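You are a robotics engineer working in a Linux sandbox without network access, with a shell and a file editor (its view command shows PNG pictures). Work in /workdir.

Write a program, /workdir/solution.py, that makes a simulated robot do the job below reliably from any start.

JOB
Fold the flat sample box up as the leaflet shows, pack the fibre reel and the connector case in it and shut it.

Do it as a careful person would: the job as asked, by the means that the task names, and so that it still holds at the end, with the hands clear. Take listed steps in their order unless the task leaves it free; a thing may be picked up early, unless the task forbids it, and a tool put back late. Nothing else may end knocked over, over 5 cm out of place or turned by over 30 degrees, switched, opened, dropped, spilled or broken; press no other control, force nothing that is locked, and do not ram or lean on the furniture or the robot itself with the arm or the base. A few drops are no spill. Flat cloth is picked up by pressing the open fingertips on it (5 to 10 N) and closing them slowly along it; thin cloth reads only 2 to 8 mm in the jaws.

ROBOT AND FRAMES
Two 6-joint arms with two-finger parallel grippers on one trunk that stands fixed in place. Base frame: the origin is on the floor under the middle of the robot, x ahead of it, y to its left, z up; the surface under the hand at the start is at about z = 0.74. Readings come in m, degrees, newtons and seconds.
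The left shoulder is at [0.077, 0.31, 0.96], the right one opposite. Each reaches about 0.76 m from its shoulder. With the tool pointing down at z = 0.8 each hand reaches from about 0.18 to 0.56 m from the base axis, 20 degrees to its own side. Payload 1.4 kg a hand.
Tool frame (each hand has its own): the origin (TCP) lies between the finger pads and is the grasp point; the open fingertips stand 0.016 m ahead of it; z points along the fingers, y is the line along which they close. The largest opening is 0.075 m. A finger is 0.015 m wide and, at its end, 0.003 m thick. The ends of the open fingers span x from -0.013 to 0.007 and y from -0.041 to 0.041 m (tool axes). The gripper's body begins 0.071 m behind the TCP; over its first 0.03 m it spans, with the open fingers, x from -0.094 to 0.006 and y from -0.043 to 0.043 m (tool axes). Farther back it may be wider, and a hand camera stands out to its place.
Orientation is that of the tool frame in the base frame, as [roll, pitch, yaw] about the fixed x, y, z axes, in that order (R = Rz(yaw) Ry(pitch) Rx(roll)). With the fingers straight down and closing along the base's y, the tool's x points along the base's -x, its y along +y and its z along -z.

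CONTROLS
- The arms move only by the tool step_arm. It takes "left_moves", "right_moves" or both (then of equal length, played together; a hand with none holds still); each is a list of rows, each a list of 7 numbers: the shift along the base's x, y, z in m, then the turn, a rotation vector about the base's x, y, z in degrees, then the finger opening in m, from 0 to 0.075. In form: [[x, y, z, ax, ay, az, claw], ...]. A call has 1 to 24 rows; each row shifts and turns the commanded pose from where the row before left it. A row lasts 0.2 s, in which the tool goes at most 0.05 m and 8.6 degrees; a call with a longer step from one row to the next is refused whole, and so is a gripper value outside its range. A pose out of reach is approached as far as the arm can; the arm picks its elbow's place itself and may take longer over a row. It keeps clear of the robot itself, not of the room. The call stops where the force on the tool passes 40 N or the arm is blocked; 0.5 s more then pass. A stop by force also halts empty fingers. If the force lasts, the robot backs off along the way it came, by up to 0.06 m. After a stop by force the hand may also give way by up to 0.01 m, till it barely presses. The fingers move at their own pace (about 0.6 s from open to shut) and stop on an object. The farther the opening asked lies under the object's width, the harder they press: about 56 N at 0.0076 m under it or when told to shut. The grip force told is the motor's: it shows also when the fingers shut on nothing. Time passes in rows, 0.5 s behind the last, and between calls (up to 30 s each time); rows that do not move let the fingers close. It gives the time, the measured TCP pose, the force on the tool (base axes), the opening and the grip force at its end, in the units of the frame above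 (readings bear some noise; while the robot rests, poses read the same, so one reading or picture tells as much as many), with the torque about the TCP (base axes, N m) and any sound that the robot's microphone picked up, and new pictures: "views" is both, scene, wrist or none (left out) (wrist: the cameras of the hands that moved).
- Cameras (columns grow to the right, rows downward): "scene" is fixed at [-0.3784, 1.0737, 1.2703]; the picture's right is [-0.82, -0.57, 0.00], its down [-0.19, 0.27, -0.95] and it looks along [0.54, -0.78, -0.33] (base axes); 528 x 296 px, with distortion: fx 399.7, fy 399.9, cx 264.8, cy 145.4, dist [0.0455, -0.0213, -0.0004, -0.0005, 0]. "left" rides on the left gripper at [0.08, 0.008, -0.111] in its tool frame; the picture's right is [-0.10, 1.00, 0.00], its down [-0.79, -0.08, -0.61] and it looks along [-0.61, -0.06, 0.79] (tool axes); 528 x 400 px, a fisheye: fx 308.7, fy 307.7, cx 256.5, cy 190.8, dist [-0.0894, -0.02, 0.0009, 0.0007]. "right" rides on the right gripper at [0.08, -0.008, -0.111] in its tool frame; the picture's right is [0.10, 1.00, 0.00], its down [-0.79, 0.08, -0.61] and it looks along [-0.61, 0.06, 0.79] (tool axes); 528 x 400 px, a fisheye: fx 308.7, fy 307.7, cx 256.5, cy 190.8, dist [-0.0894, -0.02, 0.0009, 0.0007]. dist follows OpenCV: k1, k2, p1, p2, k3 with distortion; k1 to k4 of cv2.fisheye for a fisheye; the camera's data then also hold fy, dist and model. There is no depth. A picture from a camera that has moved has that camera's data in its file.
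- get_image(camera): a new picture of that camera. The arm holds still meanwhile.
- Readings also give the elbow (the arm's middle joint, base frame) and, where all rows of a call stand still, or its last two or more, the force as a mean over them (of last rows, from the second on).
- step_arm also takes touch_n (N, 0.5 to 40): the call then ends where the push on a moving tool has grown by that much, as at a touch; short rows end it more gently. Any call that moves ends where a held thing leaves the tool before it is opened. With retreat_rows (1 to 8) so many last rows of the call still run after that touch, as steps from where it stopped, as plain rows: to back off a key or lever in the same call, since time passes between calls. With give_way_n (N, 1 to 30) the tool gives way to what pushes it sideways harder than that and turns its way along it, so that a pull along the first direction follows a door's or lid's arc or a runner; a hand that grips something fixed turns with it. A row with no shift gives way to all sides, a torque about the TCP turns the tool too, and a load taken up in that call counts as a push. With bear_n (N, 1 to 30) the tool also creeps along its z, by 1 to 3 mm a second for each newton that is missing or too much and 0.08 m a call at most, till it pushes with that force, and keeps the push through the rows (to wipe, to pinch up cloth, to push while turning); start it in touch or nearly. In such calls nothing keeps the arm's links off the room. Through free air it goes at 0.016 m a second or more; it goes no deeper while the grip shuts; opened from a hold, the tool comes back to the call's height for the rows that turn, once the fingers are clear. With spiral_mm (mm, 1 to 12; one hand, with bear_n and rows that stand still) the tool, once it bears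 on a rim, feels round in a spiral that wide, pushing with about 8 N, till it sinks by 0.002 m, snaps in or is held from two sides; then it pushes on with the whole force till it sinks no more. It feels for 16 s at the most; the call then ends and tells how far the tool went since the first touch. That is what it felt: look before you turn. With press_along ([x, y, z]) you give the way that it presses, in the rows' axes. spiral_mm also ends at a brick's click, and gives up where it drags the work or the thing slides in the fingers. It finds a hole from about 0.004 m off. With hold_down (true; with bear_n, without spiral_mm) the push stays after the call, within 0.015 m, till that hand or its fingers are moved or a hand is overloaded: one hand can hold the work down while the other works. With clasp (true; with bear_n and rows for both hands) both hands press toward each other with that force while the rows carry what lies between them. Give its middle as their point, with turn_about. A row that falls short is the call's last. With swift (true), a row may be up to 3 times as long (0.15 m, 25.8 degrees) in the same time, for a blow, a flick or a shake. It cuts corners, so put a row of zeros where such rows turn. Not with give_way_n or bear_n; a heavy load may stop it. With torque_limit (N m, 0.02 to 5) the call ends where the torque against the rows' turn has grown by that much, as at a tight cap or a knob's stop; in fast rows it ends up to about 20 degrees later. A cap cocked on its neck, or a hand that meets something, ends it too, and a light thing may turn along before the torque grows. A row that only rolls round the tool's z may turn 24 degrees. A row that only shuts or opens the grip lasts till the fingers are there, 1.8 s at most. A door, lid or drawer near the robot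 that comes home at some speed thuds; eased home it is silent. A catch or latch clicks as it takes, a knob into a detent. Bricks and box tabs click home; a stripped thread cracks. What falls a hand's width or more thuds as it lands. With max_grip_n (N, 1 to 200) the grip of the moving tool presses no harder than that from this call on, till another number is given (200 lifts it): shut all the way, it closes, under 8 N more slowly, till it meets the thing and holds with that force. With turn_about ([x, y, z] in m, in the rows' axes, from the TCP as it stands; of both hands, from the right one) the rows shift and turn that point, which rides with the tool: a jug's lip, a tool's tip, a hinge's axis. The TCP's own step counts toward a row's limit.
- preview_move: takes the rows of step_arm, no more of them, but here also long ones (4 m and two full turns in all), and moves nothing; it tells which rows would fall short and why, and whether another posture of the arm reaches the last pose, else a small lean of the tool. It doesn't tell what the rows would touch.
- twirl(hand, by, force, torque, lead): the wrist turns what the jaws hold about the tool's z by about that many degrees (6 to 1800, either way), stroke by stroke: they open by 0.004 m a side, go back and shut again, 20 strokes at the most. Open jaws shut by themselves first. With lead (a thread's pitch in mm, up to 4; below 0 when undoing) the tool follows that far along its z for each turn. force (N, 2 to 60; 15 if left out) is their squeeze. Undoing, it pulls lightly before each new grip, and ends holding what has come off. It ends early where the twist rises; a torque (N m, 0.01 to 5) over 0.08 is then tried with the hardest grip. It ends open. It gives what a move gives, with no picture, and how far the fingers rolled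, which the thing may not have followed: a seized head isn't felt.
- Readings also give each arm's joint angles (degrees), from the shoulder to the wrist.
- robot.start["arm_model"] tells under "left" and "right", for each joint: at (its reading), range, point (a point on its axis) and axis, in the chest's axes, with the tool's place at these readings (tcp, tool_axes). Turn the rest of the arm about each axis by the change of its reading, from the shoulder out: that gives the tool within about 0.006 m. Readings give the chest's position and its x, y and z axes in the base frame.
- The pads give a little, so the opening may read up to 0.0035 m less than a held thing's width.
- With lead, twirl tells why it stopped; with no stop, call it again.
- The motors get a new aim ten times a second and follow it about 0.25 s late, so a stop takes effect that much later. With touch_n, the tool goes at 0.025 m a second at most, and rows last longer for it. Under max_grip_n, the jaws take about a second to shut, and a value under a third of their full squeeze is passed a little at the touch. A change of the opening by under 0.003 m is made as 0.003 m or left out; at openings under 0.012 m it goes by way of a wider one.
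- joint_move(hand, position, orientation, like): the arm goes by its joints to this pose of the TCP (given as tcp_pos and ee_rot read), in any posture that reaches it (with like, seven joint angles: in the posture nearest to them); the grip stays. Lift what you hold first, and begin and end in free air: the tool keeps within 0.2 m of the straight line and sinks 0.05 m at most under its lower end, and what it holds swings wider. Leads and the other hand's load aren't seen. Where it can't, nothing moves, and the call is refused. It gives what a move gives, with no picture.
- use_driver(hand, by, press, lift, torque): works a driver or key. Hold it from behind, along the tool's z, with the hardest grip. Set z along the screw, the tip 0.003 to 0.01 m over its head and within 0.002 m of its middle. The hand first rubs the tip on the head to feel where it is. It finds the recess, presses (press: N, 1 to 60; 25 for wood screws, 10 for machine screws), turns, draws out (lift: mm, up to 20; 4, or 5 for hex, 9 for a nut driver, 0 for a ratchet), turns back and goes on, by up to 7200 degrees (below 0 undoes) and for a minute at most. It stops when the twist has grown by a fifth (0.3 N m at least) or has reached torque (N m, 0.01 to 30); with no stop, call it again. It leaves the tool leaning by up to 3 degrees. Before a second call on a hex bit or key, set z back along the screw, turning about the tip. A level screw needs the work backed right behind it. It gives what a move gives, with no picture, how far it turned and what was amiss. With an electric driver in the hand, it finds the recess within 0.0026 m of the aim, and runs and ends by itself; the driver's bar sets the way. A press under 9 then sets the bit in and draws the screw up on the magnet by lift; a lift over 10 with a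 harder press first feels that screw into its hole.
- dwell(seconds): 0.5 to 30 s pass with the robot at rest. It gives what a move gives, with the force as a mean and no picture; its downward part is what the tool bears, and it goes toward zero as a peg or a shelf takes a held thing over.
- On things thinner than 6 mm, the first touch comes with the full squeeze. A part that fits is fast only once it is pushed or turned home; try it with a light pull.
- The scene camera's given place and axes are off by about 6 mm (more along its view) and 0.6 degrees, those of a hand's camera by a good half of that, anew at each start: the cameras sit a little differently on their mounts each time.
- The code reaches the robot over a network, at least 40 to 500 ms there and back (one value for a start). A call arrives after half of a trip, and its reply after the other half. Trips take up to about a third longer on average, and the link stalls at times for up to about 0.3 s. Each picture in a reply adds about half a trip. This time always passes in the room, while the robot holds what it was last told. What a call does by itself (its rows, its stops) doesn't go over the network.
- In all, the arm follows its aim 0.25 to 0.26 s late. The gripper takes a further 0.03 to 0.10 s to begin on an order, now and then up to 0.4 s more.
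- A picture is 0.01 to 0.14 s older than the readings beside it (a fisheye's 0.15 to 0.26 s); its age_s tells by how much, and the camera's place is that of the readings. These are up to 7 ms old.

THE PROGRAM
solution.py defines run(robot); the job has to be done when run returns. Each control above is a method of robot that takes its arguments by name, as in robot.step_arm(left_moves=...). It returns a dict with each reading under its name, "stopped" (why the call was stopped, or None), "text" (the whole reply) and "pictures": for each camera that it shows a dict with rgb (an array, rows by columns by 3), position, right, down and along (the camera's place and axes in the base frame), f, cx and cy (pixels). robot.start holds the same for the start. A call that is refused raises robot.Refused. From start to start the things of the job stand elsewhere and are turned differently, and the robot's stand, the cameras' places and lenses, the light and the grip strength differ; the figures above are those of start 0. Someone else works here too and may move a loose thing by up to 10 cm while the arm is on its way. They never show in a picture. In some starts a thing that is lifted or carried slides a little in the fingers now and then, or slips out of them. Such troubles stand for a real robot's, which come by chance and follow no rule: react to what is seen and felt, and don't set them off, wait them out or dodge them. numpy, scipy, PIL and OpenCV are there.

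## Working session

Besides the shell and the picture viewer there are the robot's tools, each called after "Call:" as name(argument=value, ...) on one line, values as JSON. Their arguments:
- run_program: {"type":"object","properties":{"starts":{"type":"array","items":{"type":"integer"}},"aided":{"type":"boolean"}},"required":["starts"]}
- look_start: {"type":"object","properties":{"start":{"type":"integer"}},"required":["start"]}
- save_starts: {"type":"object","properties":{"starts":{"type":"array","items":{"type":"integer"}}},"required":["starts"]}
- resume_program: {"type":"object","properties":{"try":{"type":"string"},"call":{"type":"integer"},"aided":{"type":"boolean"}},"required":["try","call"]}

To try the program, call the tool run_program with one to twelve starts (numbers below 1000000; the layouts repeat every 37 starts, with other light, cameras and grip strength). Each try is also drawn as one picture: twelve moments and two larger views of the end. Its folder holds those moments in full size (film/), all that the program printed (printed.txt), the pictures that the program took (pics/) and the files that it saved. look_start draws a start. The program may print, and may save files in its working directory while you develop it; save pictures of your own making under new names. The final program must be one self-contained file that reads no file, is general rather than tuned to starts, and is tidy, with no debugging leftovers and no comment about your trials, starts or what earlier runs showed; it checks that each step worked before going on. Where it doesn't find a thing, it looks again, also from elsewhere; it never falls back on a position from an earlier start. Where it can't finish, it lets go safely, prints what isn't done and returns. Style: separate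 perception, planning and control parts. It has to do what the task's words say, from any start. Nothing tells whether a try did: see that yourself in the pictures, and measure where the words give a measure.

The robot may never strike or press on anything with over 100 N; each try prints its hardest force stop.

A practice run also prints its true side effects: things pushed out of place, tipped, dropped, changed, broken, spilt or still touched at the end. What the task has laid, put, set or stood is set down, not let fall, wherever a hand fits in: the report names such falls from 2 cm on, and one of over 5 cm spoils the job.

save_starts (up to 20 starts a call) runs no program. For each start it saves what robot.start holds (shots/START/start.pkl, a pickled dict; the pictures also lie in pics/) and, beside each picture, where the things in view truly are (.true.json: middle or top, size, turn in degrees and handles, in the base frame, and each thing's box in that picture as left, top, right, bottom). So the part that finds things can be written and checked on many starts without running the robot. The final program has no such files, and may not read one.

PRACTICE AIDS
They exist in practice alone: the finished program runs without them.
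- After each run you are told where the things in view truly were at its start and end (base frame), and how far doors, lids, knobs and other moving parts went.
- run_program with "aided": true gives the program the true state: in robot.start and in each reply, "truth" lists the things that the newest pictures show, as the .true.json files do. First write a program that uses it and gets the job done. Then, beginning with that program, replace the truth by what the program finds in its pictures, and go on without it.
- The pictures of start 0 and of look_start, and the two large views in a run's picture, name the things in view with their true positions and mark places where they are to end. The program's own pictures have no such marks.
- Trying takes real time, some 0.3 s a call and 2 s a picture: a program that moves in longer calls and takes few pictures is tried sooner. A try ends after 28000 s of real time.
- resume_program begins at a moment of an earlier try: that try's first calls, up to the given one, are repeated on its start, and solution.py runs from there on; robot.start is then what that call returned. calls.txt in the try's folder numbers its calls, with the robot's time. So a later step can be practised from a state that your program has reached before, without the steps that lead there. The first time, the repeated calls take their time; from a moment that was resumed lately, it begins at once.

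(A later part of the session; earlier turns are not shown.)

View /tmp/a.png

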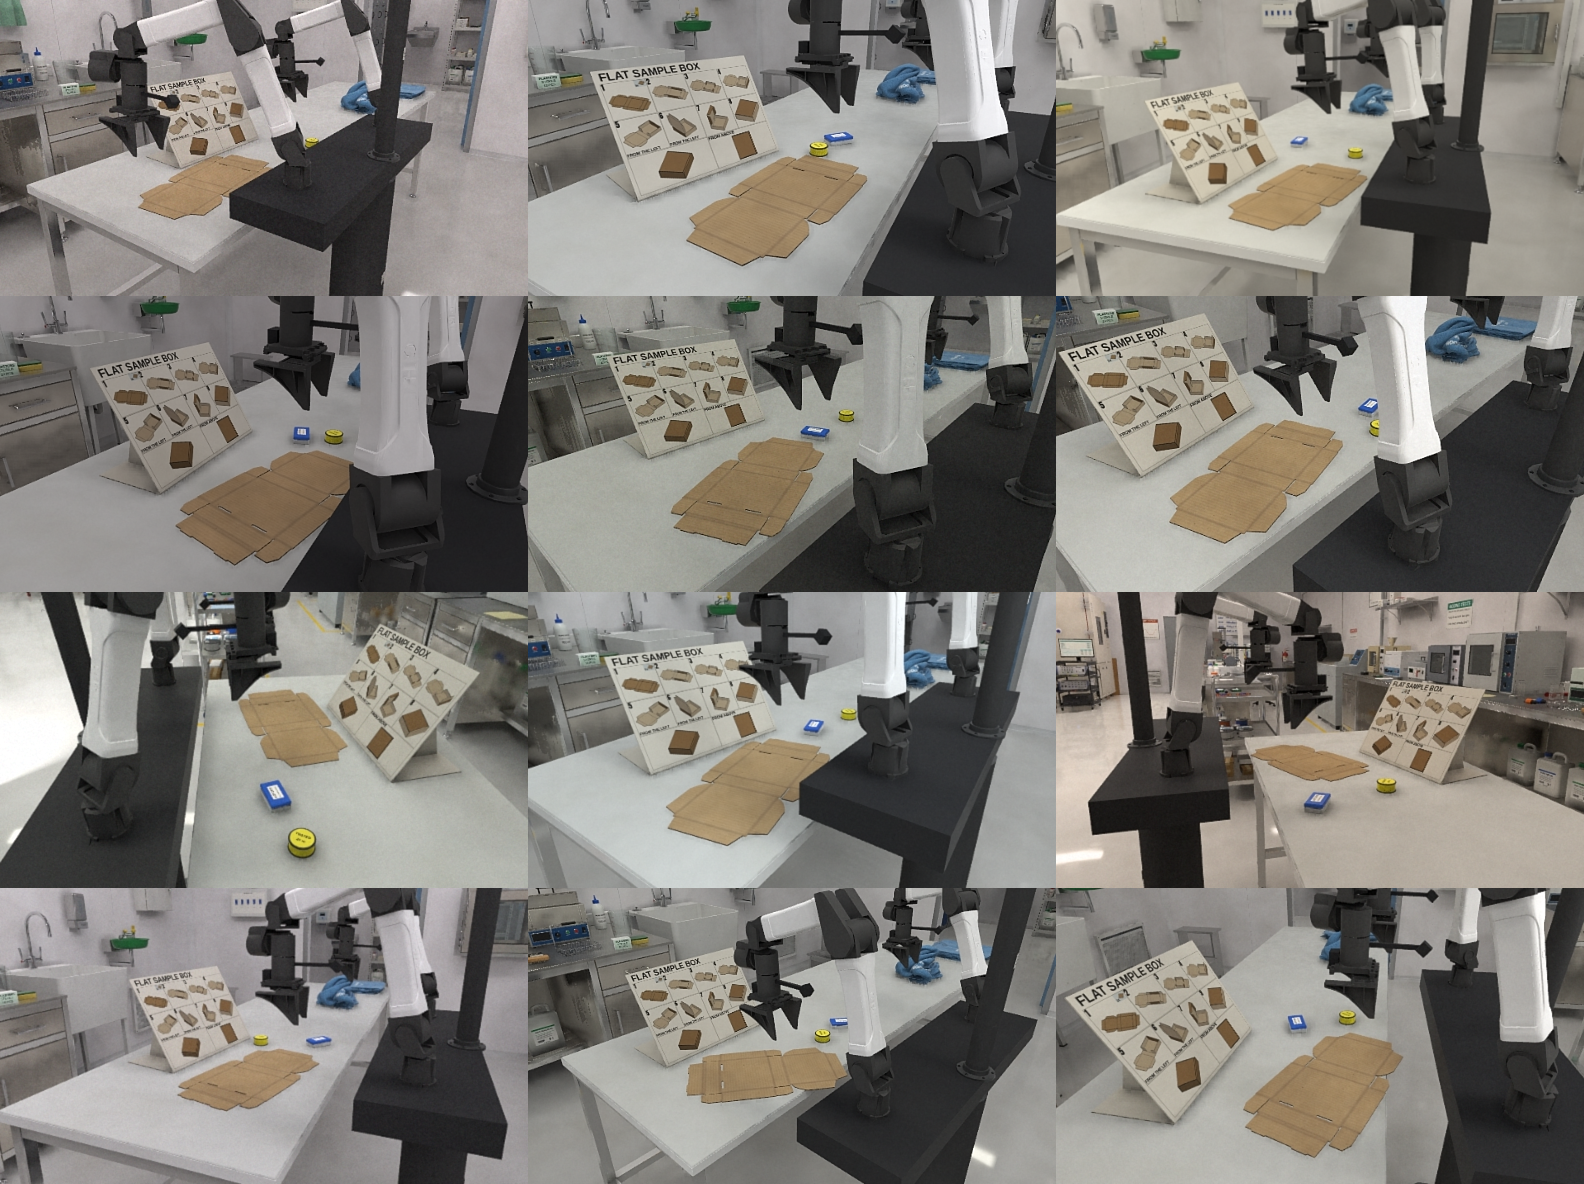

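Call:
save_starts(starts=[20,21,22,23,24,25,26,27,28,29,30,31,32,33,34,35,36])

```text
shots/20: start.pkl, pics/000_scene.true.json, pics/000_right.true.json, pics/000_left.true.json
shots/21: start.pkl, pics/000_scene.true.json, pics/000_right.true.json, pics/000_left.true.json
shots/22: start.pkl, pics/000_scene.true.json, pics/000_right.true.json, pics/000_left.true.json
shots/23: start.pkl, pics/000_scene.true.json, pics/000_right.true.json, pics/000_left.true.json
shots/24: start.pkl, pics/000_scene.true.json, pics/000_right.true.json, pics/000_left.true.json
shots/25: start.pkl, pics/000_scene.true.json, pics/000_right.true.json, pics/000_left.true.json
shots/26: start.pkl, pics/000_scene.true.json, pics/000_right.true.json, pics/000_left.true.json
shots/27: start.pkl, pics/000_scene.true.json, pics/000_right.true.json, pics/000_left.true.json
shots/28: start.pkl, pics/000_scene.true.json, pics/000_right.true.json, pics/000_left.true.json
shots/29: start.pkl, pics/000_scene.true.json, pics/000_right.true.json, pics/000_left.true.json
shots/30: start.pkl, pics/000_scene.true.json, pics/000_right.true.json, pics/000_left.true.json
shots/31: start.pkl, pics/000_scene.true.json, pics/000_right.true.json, pics/000_left.true.json
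shots/32: start.pkl, pics/000_scene.true.json, pics/000_right.true.json, pics/000_left.true.json
shots/33: start.pkl, pics/000_scene.true.json, pics/000_right.true.json, pics/000_left.true.json
shots/34: start.pkl, pics/000_scene.true.json, pics/000_right.true.json, pics/000_left.true.json
shots/35: start.pkl, pics/000_scene.true.json, pics/000_right.true.json, pics/000_left.true.json
shots/36: start.pkl, pics/000_scene.true.json, pics/000_right.true.json, pics/000_left.true.json
```

```bash
cd /workdir; cat > summ.py <<'E'
import json,pickle,sys,glob,numpy as np
for s in sorted(int(p.split('/')[1]) for p in glob.glob('shots/*')):
    T={}
    for c in ['scene','left','right']:
        for t in json.load(open(f'shots/{s}/pics/000_{c}.true.json'))['things']: T[t['name']]=t
    d=pickle.load(open(f'shots/{s}/start.pkl','rb'))
    g=lambda n:(T[n]['centre'][:2],T[n]['yaw']) if n in T else None
    print(s,'box',g('flat sample box'),T['flat sample box']['size'][:2],'reel',g('fibre reel'),'case',g('connector case'),'leaf',g('leaflet'),'cam',d['pictures']['scene']['position'].round(2))
E
python3 summ.py
python3 -c "
import cv2,numpy as np
ims=[cv2.imread(f'shots/{s}/pics/000_scene.png') for s in range(12,37)]
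ims=[cv2.resize(i,None,fx=.75,fy=.75,interpolation=cv2.INTER_AREA) for i in ims]
cv2.imwrite('/tmp/a.png',np.vstack([np.hstack(ims[i*5:i*5+5]) for i in range(5)]))
"
```

```text
0 box ([0.424, 0.156], 4.0) [0.173, 0.153] reel ([0.319, -0.264], 81.0) case ([0.451, -0.255], -10.0) leaf ([0.651, -0.016], -94.0) cam [-0.38  1.07  1.27]
1 box ([0.434, 0.067], -3.0) [0.173, 0.153] reel ([0.481, -0.137], -35.0) case ([0.465, -0.249], 51.0) leaf None cam [0.08 0.76 1.14]
2 box ([0.377, 0.114], -11.0) [0.173, 0.153] reel ([0.32, -0.181], 161.0) case ([0.568, -0.262], -88.0) leaf None cam [0.   1.18 1.18]
3 box ([0.349, 0.071], 168.0) [0.173, 0.153] reel ([0.336, -0.325], -23.0) case ([0.425, -0.292], -67.0) leaf None cam [0.04 0.65 1.16]
4 box ([0.47, 0.18], -160.0) [0.173, 0.153] reel ([0.541, -0.356], -136.0) case ([0.535, -0.167], -164.0) leaf None cam [-0.07  0.63  1.19]
5 box ([0.509, 0.138], 16.0) [0.173, 0.153] reel ([0.385, -0.124], 158.0) case ([0.48, -0.218], -79.0) leaf None cam [-0.1   0.67  1.26]
6 box ([0.424, 0.292], -171.0) [0.173, 0.153] reel ([0.384, -0.272], -32.0) case ([0.349, -0.132], 103.0) leaf None cam [ 0.27 -0.74  1.28]
7 box ([0.384, 0.244], 12.0) [0.173, 0.153] reel ([0.393, -0.212], 149.0) case ([0.425, -0.035], -72.0) leaf None cam [-0.14  0.87  1.15]
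8 box ([0.47, 0.066], 24.0) [0.173, 0.153] reel ([0.591, -0.227], 53.0) case ([0.377, -0.294], 60.0) leaf None cam [ 0.14 -1.2   1.13]
9 box ([0.511, 0.176], 168.0) [0.173, 0.153] reel ([0.597, -0.164], -137.0) case ([0.399, -0.227], -126.0) leaf None cam [0.05 1.1  1.17]
10 box ([0.508, 0.273], 142.0) [0.173, 0.153] reel ([0.474, -0.055], -37.0) case ([0.487, -0.185], 50.0) leaf None cam [-0.28  0.93  1.4 ]
11 box ([0.418, 0.159], 161.0) [0.173, 0.153] reel ([0.397, -0.221], -33.0) case ([0.546, -0.152], -68.0) leaf None cam [0.31 0.8  1.24]
12 box ([0.417, 0.023], 152.0) [0.173, 0.153] reel ([0.492, -0.401], -51.0) case ([0.499, -0.299], -142.0) leaf None cam [0.   1.14 1.2 ]
13 box ([0.391, 0.144], -164.0) [0.173, 0.153] reel ([0.428, -0.353], -46.0) case ([0.431, -0.236], 172.0) leaf None cam [0.06 0.75 1.08]
14 box ([0.501, 0.236], -156.0) [0.173, 0.153] reel ([0.53, -0.122], -45.0) case ([0.71, -0.162], -61.0) leaf None cam [0.26 1.3  1.37]
15 box ([0.373, 0.234], -33.0) [0.173, 0.153] reel ([0.236, -0.306], -123.0) case ([0.496, -0.283], -178.0) leaf None cam [ 0.25 -0.93  1.06]
16 box ([0.409, 0.126], 31.0) [0.173, 0.153] reel ([0.393, -0.105], -154.0) case ([0.344, -0.224], 152.0) leaf None cam [0.23 0.89 1.19]
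17 box ([0.473, 0.126], -21.0) [0.173, 0.153] reel ([0.356, -0.121], -115.0) case ([0.491, -0.219], 72.0) leaf None cam [0.11 0.87 1.08]
18 box ([0.398, 0.046], 11.0) [0.173, 0.153] reel ([0.58, -0.187], -28.0) case ([0.405, -0.185], -50.0) leaf None cam [-0.05  0.71  1.12]
19 box ([0.485, 0.022], -39.0) [0.173, 0.153] reel ([0.38, -0.155], -161.0) case ([0.478, -0.21], -171.0) leaf None cam [0.45 0.8  1.23]
20 box ([0.448, 0.176], 132.0) [0.173, 0.153] reel ([0.455, -0.154], 177.0) case ([0.574, -0.247], -130.0) leaf None cam [0.31 0.93 1.08]
21 box ([0.508, 0.228], 23.0) [0.173, 0.153] reel ([0.623, 0.01], 109.0) case ([0.522, -0.222], -76.0) leaf None cam [-0.04  1.2   1.35]
22 box ([0.478, 0.09], 3.0) [0.173, 0.153] reel ([0.488, -0.15], -32.0) case ([0.416, -0.366], -14.0) leaf None cam [ 0.08 -1.28  1.25]
23 box ([0.432, 0.203], 8.0) [0.173, 0.153] reel ([0.351, -0.161], -125.0) case ([0.518, -0.162], 74.0) leaf None cam [-0.13  0.83  1.11]
24 box ([0.335, 0.255], 170.0) [0.173, 0.153] reel ([0.24, -0.115], 58.0) case ([0.459, -0.143], -134.0) leaf None cam [0.02 0.85 1.1 ]
25 box ([0.41, 0.151], -173.0) [0.173, 0.153] reel ([0.456, -0.237], 82.0) case ([0.696, -0.118], 100.0) leaf None cam [-0.04  0.62  1.28]
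26 box ([0.426, 0.158], -18.0) [0.173, 0.153] reel ([0.513, -0.081], 13.0) case ([0.365, -0.26], -80.0) leaf None cam [ 0.03 -0.67  1.22]
27 box ([0.492, 0.121], 164.0) [0.173, 0.153] reel ([0.541, -0.219], -1.0) case ([0.453, -0.264], 116.0) leaf None cam [0.11 1.2  1.19]
28 box ([0.359, 0.308], -162.0) [0.173, 0.153] reel ([0.371, -0.067], 42.0) case ([0.491, -0.211], -175.0) leaf None cam [0.4  0.96 1.21]
29 box ([0.492, 0.23], -167.0) [0.173, 0.153] reel ([0.617, -0.111], 107.0) case ([0.399, -0.234], -100.0) leaf None cam [0.07 1.18 1.36]
30 box ([0.416, 0.353], -178.0) [0.173, 0.153] reel ([0.359, -0.066], 19.0) case ([0.348, -0.153], 177.0) leaf None cam [0.12 0.95 1.07]
31 box ([0.422, 0.212], 139.0) [0.173, 0.153] reel ([0.422, -0.097], -85.0) case ([0.536, -0.194], -62.0) leaf None cam [0.07 0.8  1.05]
32 box ([0.498, 0.097], -15.0) [0.173, 0.153] reel ([0.401, -0.155], 34.0) case ([0.526, -0.125], 148.0) leaf None cam [0.4  0.89 1.21]
33 box ([0.489, 0.216], 166.0) [0.173, 0.153] reel ([0.286, -0.113], -110.0) case ([0.377, -0.113], 109.0) leaf None cam [0.29 0.87 1.26]
34 box ([0.41, 0.317], -163.0) [0.173, 0.153] reel ([0.37, -0.027], 43.0) case ([0.532, -0.052], 70.0) leaf None cam [0.14 0.88 1.27]
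35 box ([0.498, 0.102], 39.0) [0.173, 0.153] reel ([0.425, -0.276], 146.0) case ([0.497, -0.159], 32.0) leaf None cam [0.47 0.91 1.21]
36 box ([0.47, 0.289], -22.0) [0.173, 0.153] reel ([0.543, 0.03], 101.0) case ([0.455, -0.094], 165.0) leaf None cam [-0.05  0.9   1.09]
```

View /tmp/a.png

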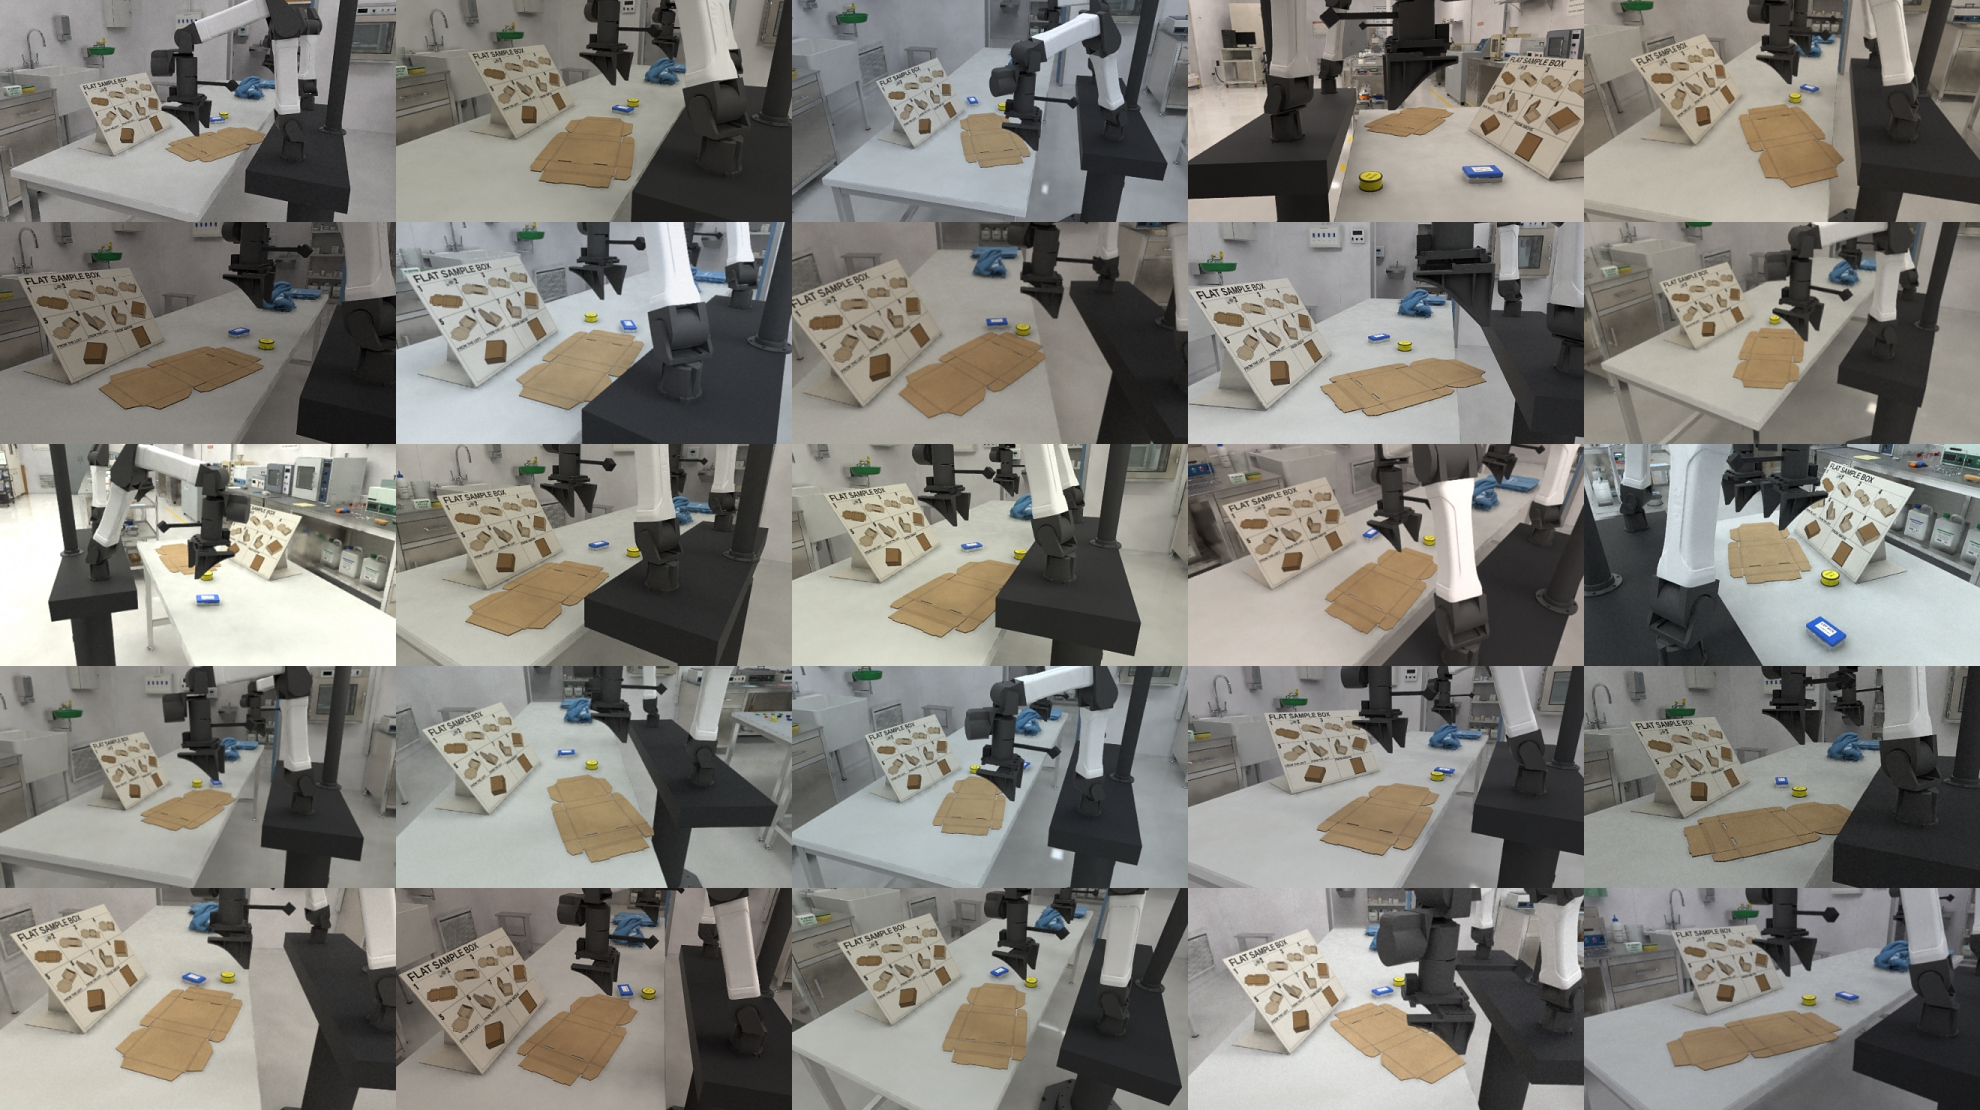

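```bash
cd /workdir; mkdir -p dev; cat > solution.py <<'E'
import numpy as np, pickle, os, sys
from scipy.spatial.transform import Rotation as Rot
def Rof(r,h): return Rot.from_euler('xyz',r[h+'_ee_rot'],degrees=True)
class A:
    def __init__(s,robot):
        s.robot=robot; s.r=robot.start
        s.p={h:np.array(s.r[h+'_tcp_pos']) for h in('left','right')}
        s.R={h:Rof(s.r,h) for h in('left','right')}
        s.log=[]
    def go(s,h,p,R,w=0.075,views='wrist'):
        d=np.array(p)-s.p[h]; rv=np.degrees((R*s.R[h].inv()).as_rotvec())
        n=int(max(np.linalg.norm(d)/0.03,np.linalg.norm(rv)/6,1))+1
        rows=[list(d/n)+list(rv/n)+[w]]*n
        s.r=s.robot.step_arm(**{h+'_moves':rows},views=views)
        s.p[h]=np.array(p); s.R[h]=R
        print(h,'cmd',p,R.as_euler('xyz',degrees=True).round(1),'got',s.r[h+'_tcp_pos'],s.r[h+'_ee_rot'],s.r['stopped'])
        s.log.append(s.r)
def run(robot):
    print(os.getcwd(),os.listdir('.'),sys.version,[a for a in dir(robot) if not a.startswith('_')])
    a=A(robot)
    D=Rot.from_euler('xyz',[180,0,180],degrees=True)
    Y=lambda d:Rot.from_euler('y',d,degrees=True)
    a.go('right',[0.42,-0.12,0.98],Y(-50)*D)
    print(a.r['text'])
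    a.go('right',[0.50,-0.12,0.98],Y(-45)*D)
    a.go('right',[0.50,-0.02,0.98],Y(-45)*D)
    a.go('right',[0.50,0.08,0.98],Y(-45)*D)
    a.go('right',[0.52,0.08,0.92],Y(-40)*D)
    a.go('right',[0.52,-0.02,0.92],Y(-40)*D)
    a.go('right',[0.52,-0.12,0.92],Y(-40)*D)
    a.go('right',[0.35,-0.25,0.95],D)
    a.go('left',[0.50,0.34,0.92],Y(-10)*D)
    a.go('left',[0.50,0.2,0.92],Y(-10)*D)
    a.go('left',[0.50,0.06,0.92],Y(-10)*D)
    a.go('left',[0.40,0.2,1.05],Y(-10)*D,views='both')
    print(robot.preview_move(left_moves=[[0.3,0,-0.2,0,0,0,0.075]])['text'])
    pickle.dump(a.log,open('log.pkl','wb'))
E
```

```text
(no output)
```

Call:
run_program(starts=[0], aided=true)

```text
start 0: the program ran to its end; ended at 22 s after 13 calls; force stops 0; side effects: none; picture: runs/003_start0/film.png
truly, at the start (base frame, m): flat sample box middle [0.424, 0.156, 0.741], turned 4.0 degrees; fibre reel middle [0.319, -0.264, 0.753], turned 81.0 degrees; flat sample box inside top [0.424, 0.157, 0.743], turned 4.0 degrees; connector case middle [0.451, -0.255, 0.752], turned -10.0 degrees; flat sample box lid flap middle [0.403, 0.435, 0.741], turned to 0.0 degrees (shut 90.0, open 0.0); flat sample box left lid wing middle [0.312, 0.342, 0.741], turned to 0.0 degrees (shut 90.0, open 0.0); flat sample box lid middle [0.41, 0.346, 0.741], turned to 0.0 degrees (shut 90.0, open 0.0); flat sample box right lid wing middle [0.508, 0.356, 0.741], turned to 0.0 degrees (shut 90.0, open 0.0); flat sample box inner wall middle [0.435, 0.008, 0.741], turned to 0.0 degrees (shut 90.0, open 0.0); flat sample box left front ear middle [0.324, 0.048, 0.741], turned to -0.0 degrees (shut 90.0, open 0.0); flat sample box wall top middle [0.433, 0.033, 0.741],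 turned to -0.0 degrees (shut 90.0, open 0.0); flat sample box back wall middle [0.417, 0.254, 0.741], turned to -0.0 degrees (shut 90.0, open 0.0); flat sample box left back ear middle [0.309, 0.245, 0.741], turned to 0.0 degrees (shut 90.0, open 0.0); flat sample box front wall middle [0.431, 0.058, 0.741], turned to -0.0 degrees (shut 90.0, open 0.0); flat sample box right back ear middle [0.524, 0.261, 0.741], turned to 0.0 degrees (shut 90.0, open 0.0); leaflet middle [0.651, -0.016, 0.873], turned -94.0 degrees
truly, at the end (base frame, m): flat sample box middle [0.424, 0.156, 0.741], turned 4.0 degrees; fibre reel middle [0.319, -0.264, 0.753], turned 81.0 degrees; flat sample box inside top [0.424, 0.157, 0.743], turned 4.0 degrees; connector case middle [0.451, -0.255, 0.752], turned -10.0 degrees; flat sample box back wall middle [0.417, 0.254, 0.741], turned to -0.0 degrees (shut 90.0, open 0.0); flat sample box left back ear middle [0.309, 0.245, 0.741], turned to 0.0 degrees (shut 90.0, open 0.0); flat sample box left side middle [0.316, 0.148, 0.741], turned to 0.0 degrees (shut 90.0, open 0.0); flat sample box right back ear middle [0.524, 0.261, 0.741], turned to 0.0 degrees (shut 90.0, open 0.0); flat sample box right side middle [0.532, 0.164, 0.741], turned to 0.0 degrees (shut 90.0, open 0.0); flat sample box lid middle [0.41, 0.346, 0.741], turned to 0.0 degrees (shut 90.0, open 0.0); flat sample box front wall middle [0.431, 0.058, 0.741], turned to -0.0 degrees (shut 90.0, open 0.0); flat sample box left lid wing middle [0.312, 0.342, 0.741], turned to 0.0 degrees (shut 90.0, open 0.0); flat sample box inner wall middle [0.435, 0.008, 0.741], turned to 0.0 degrees (shut 90.0, open 0.0); flat sample box wall top middle [0.433, 0.033, 0.741], turned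 to -0.0 degrees (shut 90.0, open 0.0); flat sample box left front ear middle [0.324, 0.048, 0.741], turned to -0.0 degrees (shut 90.0, open 0.0); flat sample box right lid wing middle [0.508, 0.356, 0.741], turned to 0.0 degrees (shut 90.0, open 0.0)
truly, parts that move: flat sample box lid flap turns from 90 (shut) to 0 (open) degrees: 0 at the start, 0 to 0 on the way, 0 at the end; flat sample box left lid wing turns from 90 (shut) to 0 (open) degrees: 0 at the start, 0 to 0 on the way, 0 at the end; flat sample box lid turns from 90 (shut) to 0 (open) degrees: 0 at the start, 0 to 0 on the way, 0 at the end; flat sample box right lid wing turns from 90 (shut) to 0 (open) degrees: 0 at the start, 0 to 0 on the way, 0 at the end; flat sample box inner wall turns from 90 (shut) to 0 (open) degrees: 0 at the start, 0 to 0 on the way, 0 at the end; flat sample box left front ear turns from 90 (shut) to 0 (open) degrees: -0 at the start, -0 to -0 on the way, -0 at the end; flat sample box wall top turns from 90 (shut) to 0 (open) degrees: -0 at the start, -0 to -0 on the way, -0 at the end; flat sample box back wall turns from 90 (shut) to 0 (open) degrees: -0 at the start, -0 to -0 on the way, -0 at the end
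/workdir/runs/003_start0 ['.link', 'solution.py', 'printed.txt', 'pics'] 3.13.15 (main, Aug  5 2026, 12:25:43) [GCC 15.3.0] ['Refused', 'start']
right cmd [0.42, -0.12, 0.98] [180.  50. 180.] got [0.4147, -0.1194, 0.9708] [-179.9, 46.5, -179.6] None
time_s: 2.4
left_tcp_pos: [0.3542, 0.49, 0.9501]
left_ee_rot: [179.3, 0.4, -178.9]
left_force: [-0.4, -0.7, 0.4]
left_moment: [-0.02, 0.03, 0.02]
left_width: 0.075
left_grip_force: 0.1
left_joint angles: [-29.2, 25.4, 0.0, 80.1, 73.8, 90.4, -28.2]
left_elbow: [0.176, 0.365, 1.1979]
right_tcp_pos: [0.4147, -0.1194, 0.9708]
right_ee_rot: [-179.9, 46.5, -179.6]
right_force: [5.9, 3.9, 1.0]
right_moment: [0.05, 0.11, 0.04]
right_width: 0.075
right_grip_force: 0.0
right_joint angles: [34.3, 1.0, 0.0, 114.5, 23.4, 114.0, 24.8]
right_elbow: [0.0801, -0.2861, 1.224]
right joints allow a turn about the tool's z of: [90.0, -150.0]
chest position: [-0.0001, 0.0001, 0.9601]
chest axes: [[1.0, 0.0, 0.0], [0.0, 1.0, 0.0], [0.0, 0.0, 1.0]]
right cmd [0.5, -0.12, 0.98] [180.  45. 180.] got [0.5004, -0.1199, 0.9865] [178.8, 47.1, 177.8] None
right cmd [0.5, -0.02, 0.98] [180.  45. 180.] got [0.5004, -0.0164, 0.9828] [177.9, 45.7, 179.9] None
right cmd [0.5, 0.08, 0.98] [180.  45. 180.] got [0.5062, 0.0885, 0.9932] [175.3, 46.8, 177.9] None
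right cmd [0.52, 0.08, 0.92] [180.  40. 180.] got [0.5196, 0.0812, 0.9408] [179.5, 42.7, 179.6] None
right cmd [0.52, -0.02, 0.92] [180.  40. 180.] got [0.5141, -0.025, 0.9114] [-177.1, 38.4, -179.4] None
right cmd [0.52, -0.12, 0.92] [180.  40. 180.] got [0.5155, -0.123, 0.9205] [-178.8, 39.5, 179.4] None
right cmd [0.35, -0.25, 0.95] [180.   0. 180.] got [0.3592, -0.2497, 0.9542] [-179.1, 2.3, 179.3] None
left cmd [0.5, 0.34, 0.92] [180.  10. 180.] got [0.4936, 0.3428, 0.9258] [179.7, 9.5, 178.9] None
left cmd [0.5, 0.2, 0.92] [180.  10. 180.] got [0.5009, 0.1977, 0.9269] [-179.0, 11.2, 178.5] None
left cmd [0.5, 0.06, 0.92] [180.  10. 180.] got [0.5019, 0.0671, 0.9254] [-178.4, 11.7, 179.0] None
left cmd [0.4, 0.2, 1.05] [180.  10. 180.] got [0.4019, 0.2104, 1.0423] [179.5, 10.1, -178.9] None
left hand would fall short: row 1 (row 1: joint 4 at its end (1 is at the shoulder); short by 0.214 m and 0.0 degrees; no clear posture reaches the last pose from here)
```

```bash
cd /workdir/runs/003_start0; ls . pics film; cat calls.txt | cut -c1-200; python3 -c "
import cv2,numpy as np,glob
fs=sorted(f for f in glob.glob('pics/*right.png'))
print(fs)
ims=[cv2.rotate(cv2.imread(f),cv2.ROTATE_180) for f in fs[:9]]
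while len(ims)<9: ims.append(ims[0]*0)
cv2.imwrite('/tmp/a.png',np.vstack([np.hstack(ims[i*3:i*3+3]) for i in range(3)]))
"
```

```text
.:
calls.txt
film
film.png
log.pkl
pics
printed.txt
solution.py

film:
00_0s.png
01_0s.png
02_5s.png
03_5s.png
04_11s.png
05_11s.png
06_18s.png
07_18s.png
08_22s.png
09_22s.png
10_22s.png
11_22s.png

pics:
000_left.json
000_left.png
000_right.json
000_right.png
000_scene.json
000_scene.png
001_right.json
001_right.png
002_right.json
002_right.png
003_right.json
003_right.png
005_right.json
005_right.png
006_right.json
006_right.png
007_right.json
007_right.png
008_right.json
008_right.png
010_right.json
010_right.png
011_left.json
011_left.png
012_left.json
012_left.png
014_left.json
014_left.png
015_left.json
015_left.png
015_scene.json
015_scene.png
1 2.4 s step_arm
2 3.8 s step_arm
3 5.4 s step_arm
4 6.9 s step_arm
5 8.3 s step_arm
6 9.8 s step_arm
7 11.4 s step_arm
8 13.7 s step_arm
9 16.1 s step_arm
10 17.8 s step_arm
11 19.6 s step_arm
12 21.9 s step_arm
13 22.3 s preview_move
['pics/000_right.png', 'pics/001_right.png', 'pics/002_right.png', 'pics/003_right.png', 'pics/005_right.png', 'pics/006_right.png', 'pics/007_right.png', 'pics/008_right.png', 'pics/010_right.png']
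```

View /tmp/a.png

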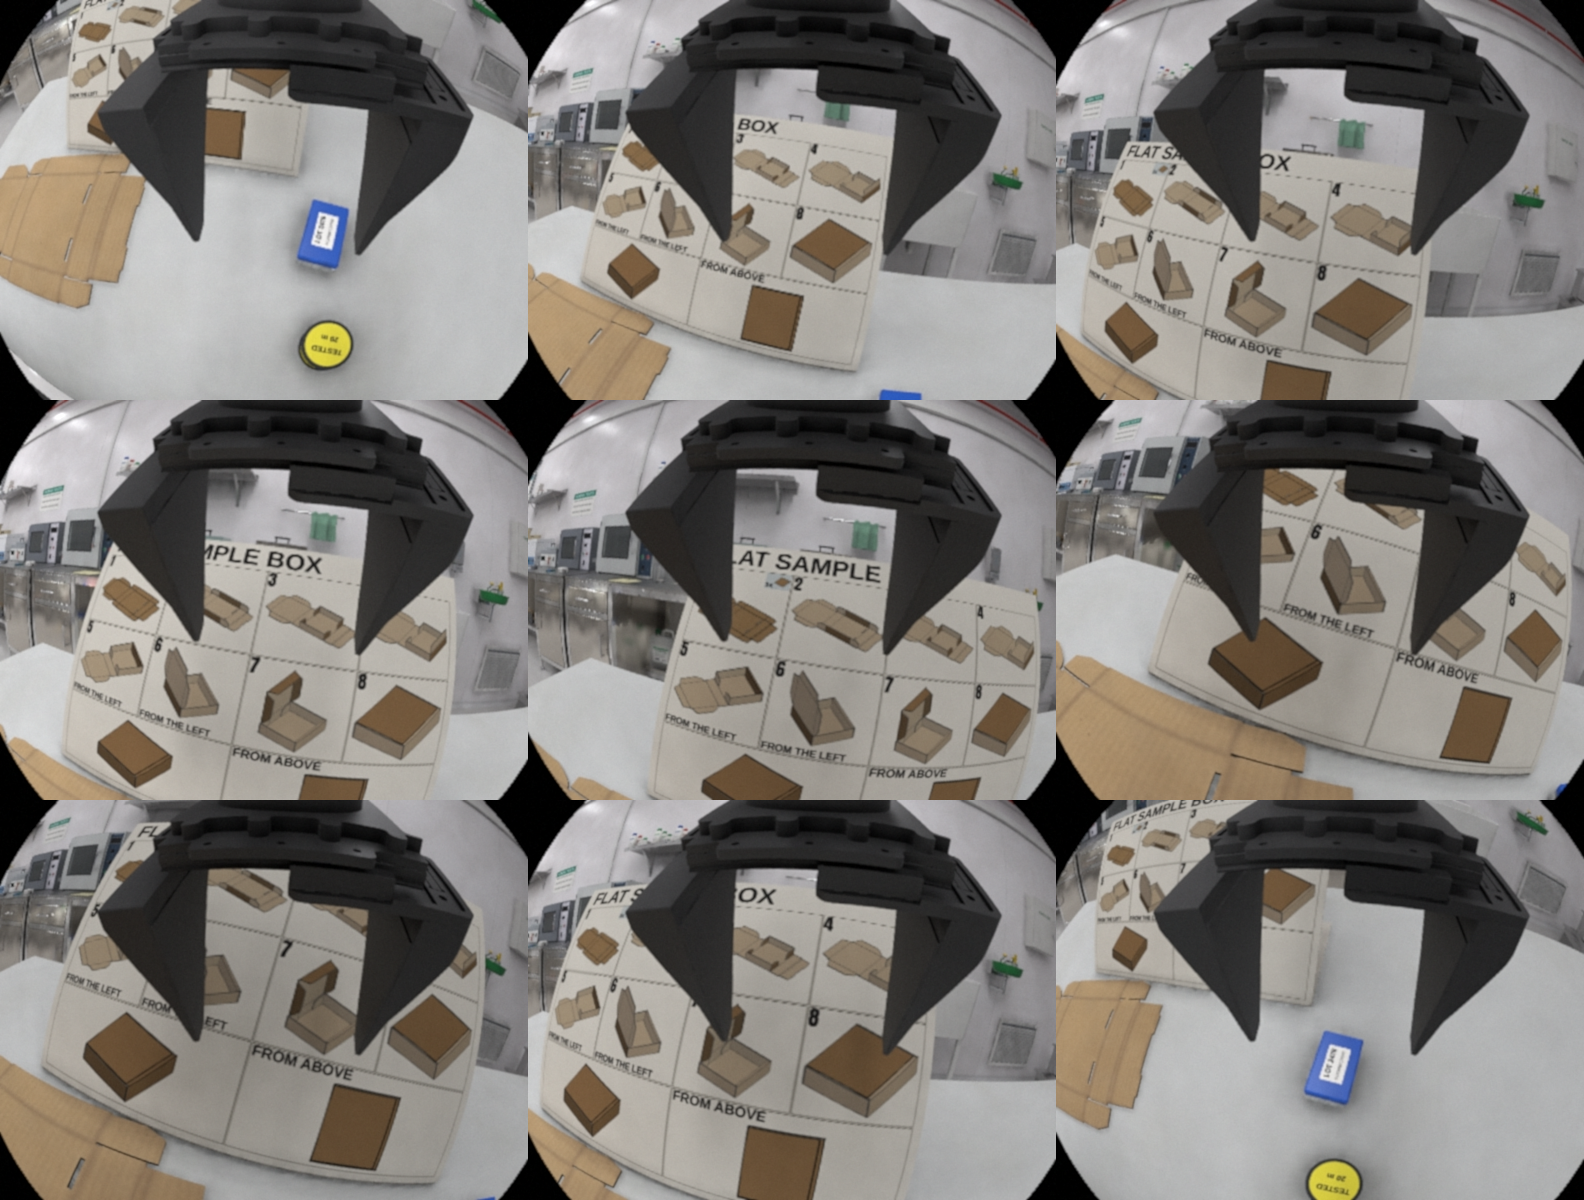

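```bash
cd /workdir/runs/003_start0; python3 -c "
import cv2,numpy as np,glob
def g(f,x0,y0,x1,y1):
    im=cv2.rotate(cv2.imread('pics/'+f+'_right.png'),cv2.ROTATE_180)[y0:y1,x0:x1]
    return cv2.resize(im,(500,380),interpolation=cv2.INTER_CUBIC)
ims=[g('005',235,170,365,270),g('003',245,170,375,270),g('002',255,185,385,285),g('005',125,245,255,345),g('006',225,115,365,225),g('007',255,145,385,265),g('008',255,205,405,325),g('006',140,205,280,320),g('007',290,270,420,380)]
cv2.imwrite('/tmp/a.png',np.vstack([np.hstack(ims[i*3:i*3+3]) for i in range(3)]))
fs=sorted(f for f in glob.glob('pics/*left.png'))[1:]
ims=[cv2.resize(cv2.imread(f),None,fx=1.5,fy=1.5,interpolation=cv2.INTER_CUBIC) for f in fs]
cv2.imwrite('/tmp/b.png',np.vstack([np.hstack(ims[i*2:i*2+2]) for i in range(2)]))
"
```

```text
(no output)
```

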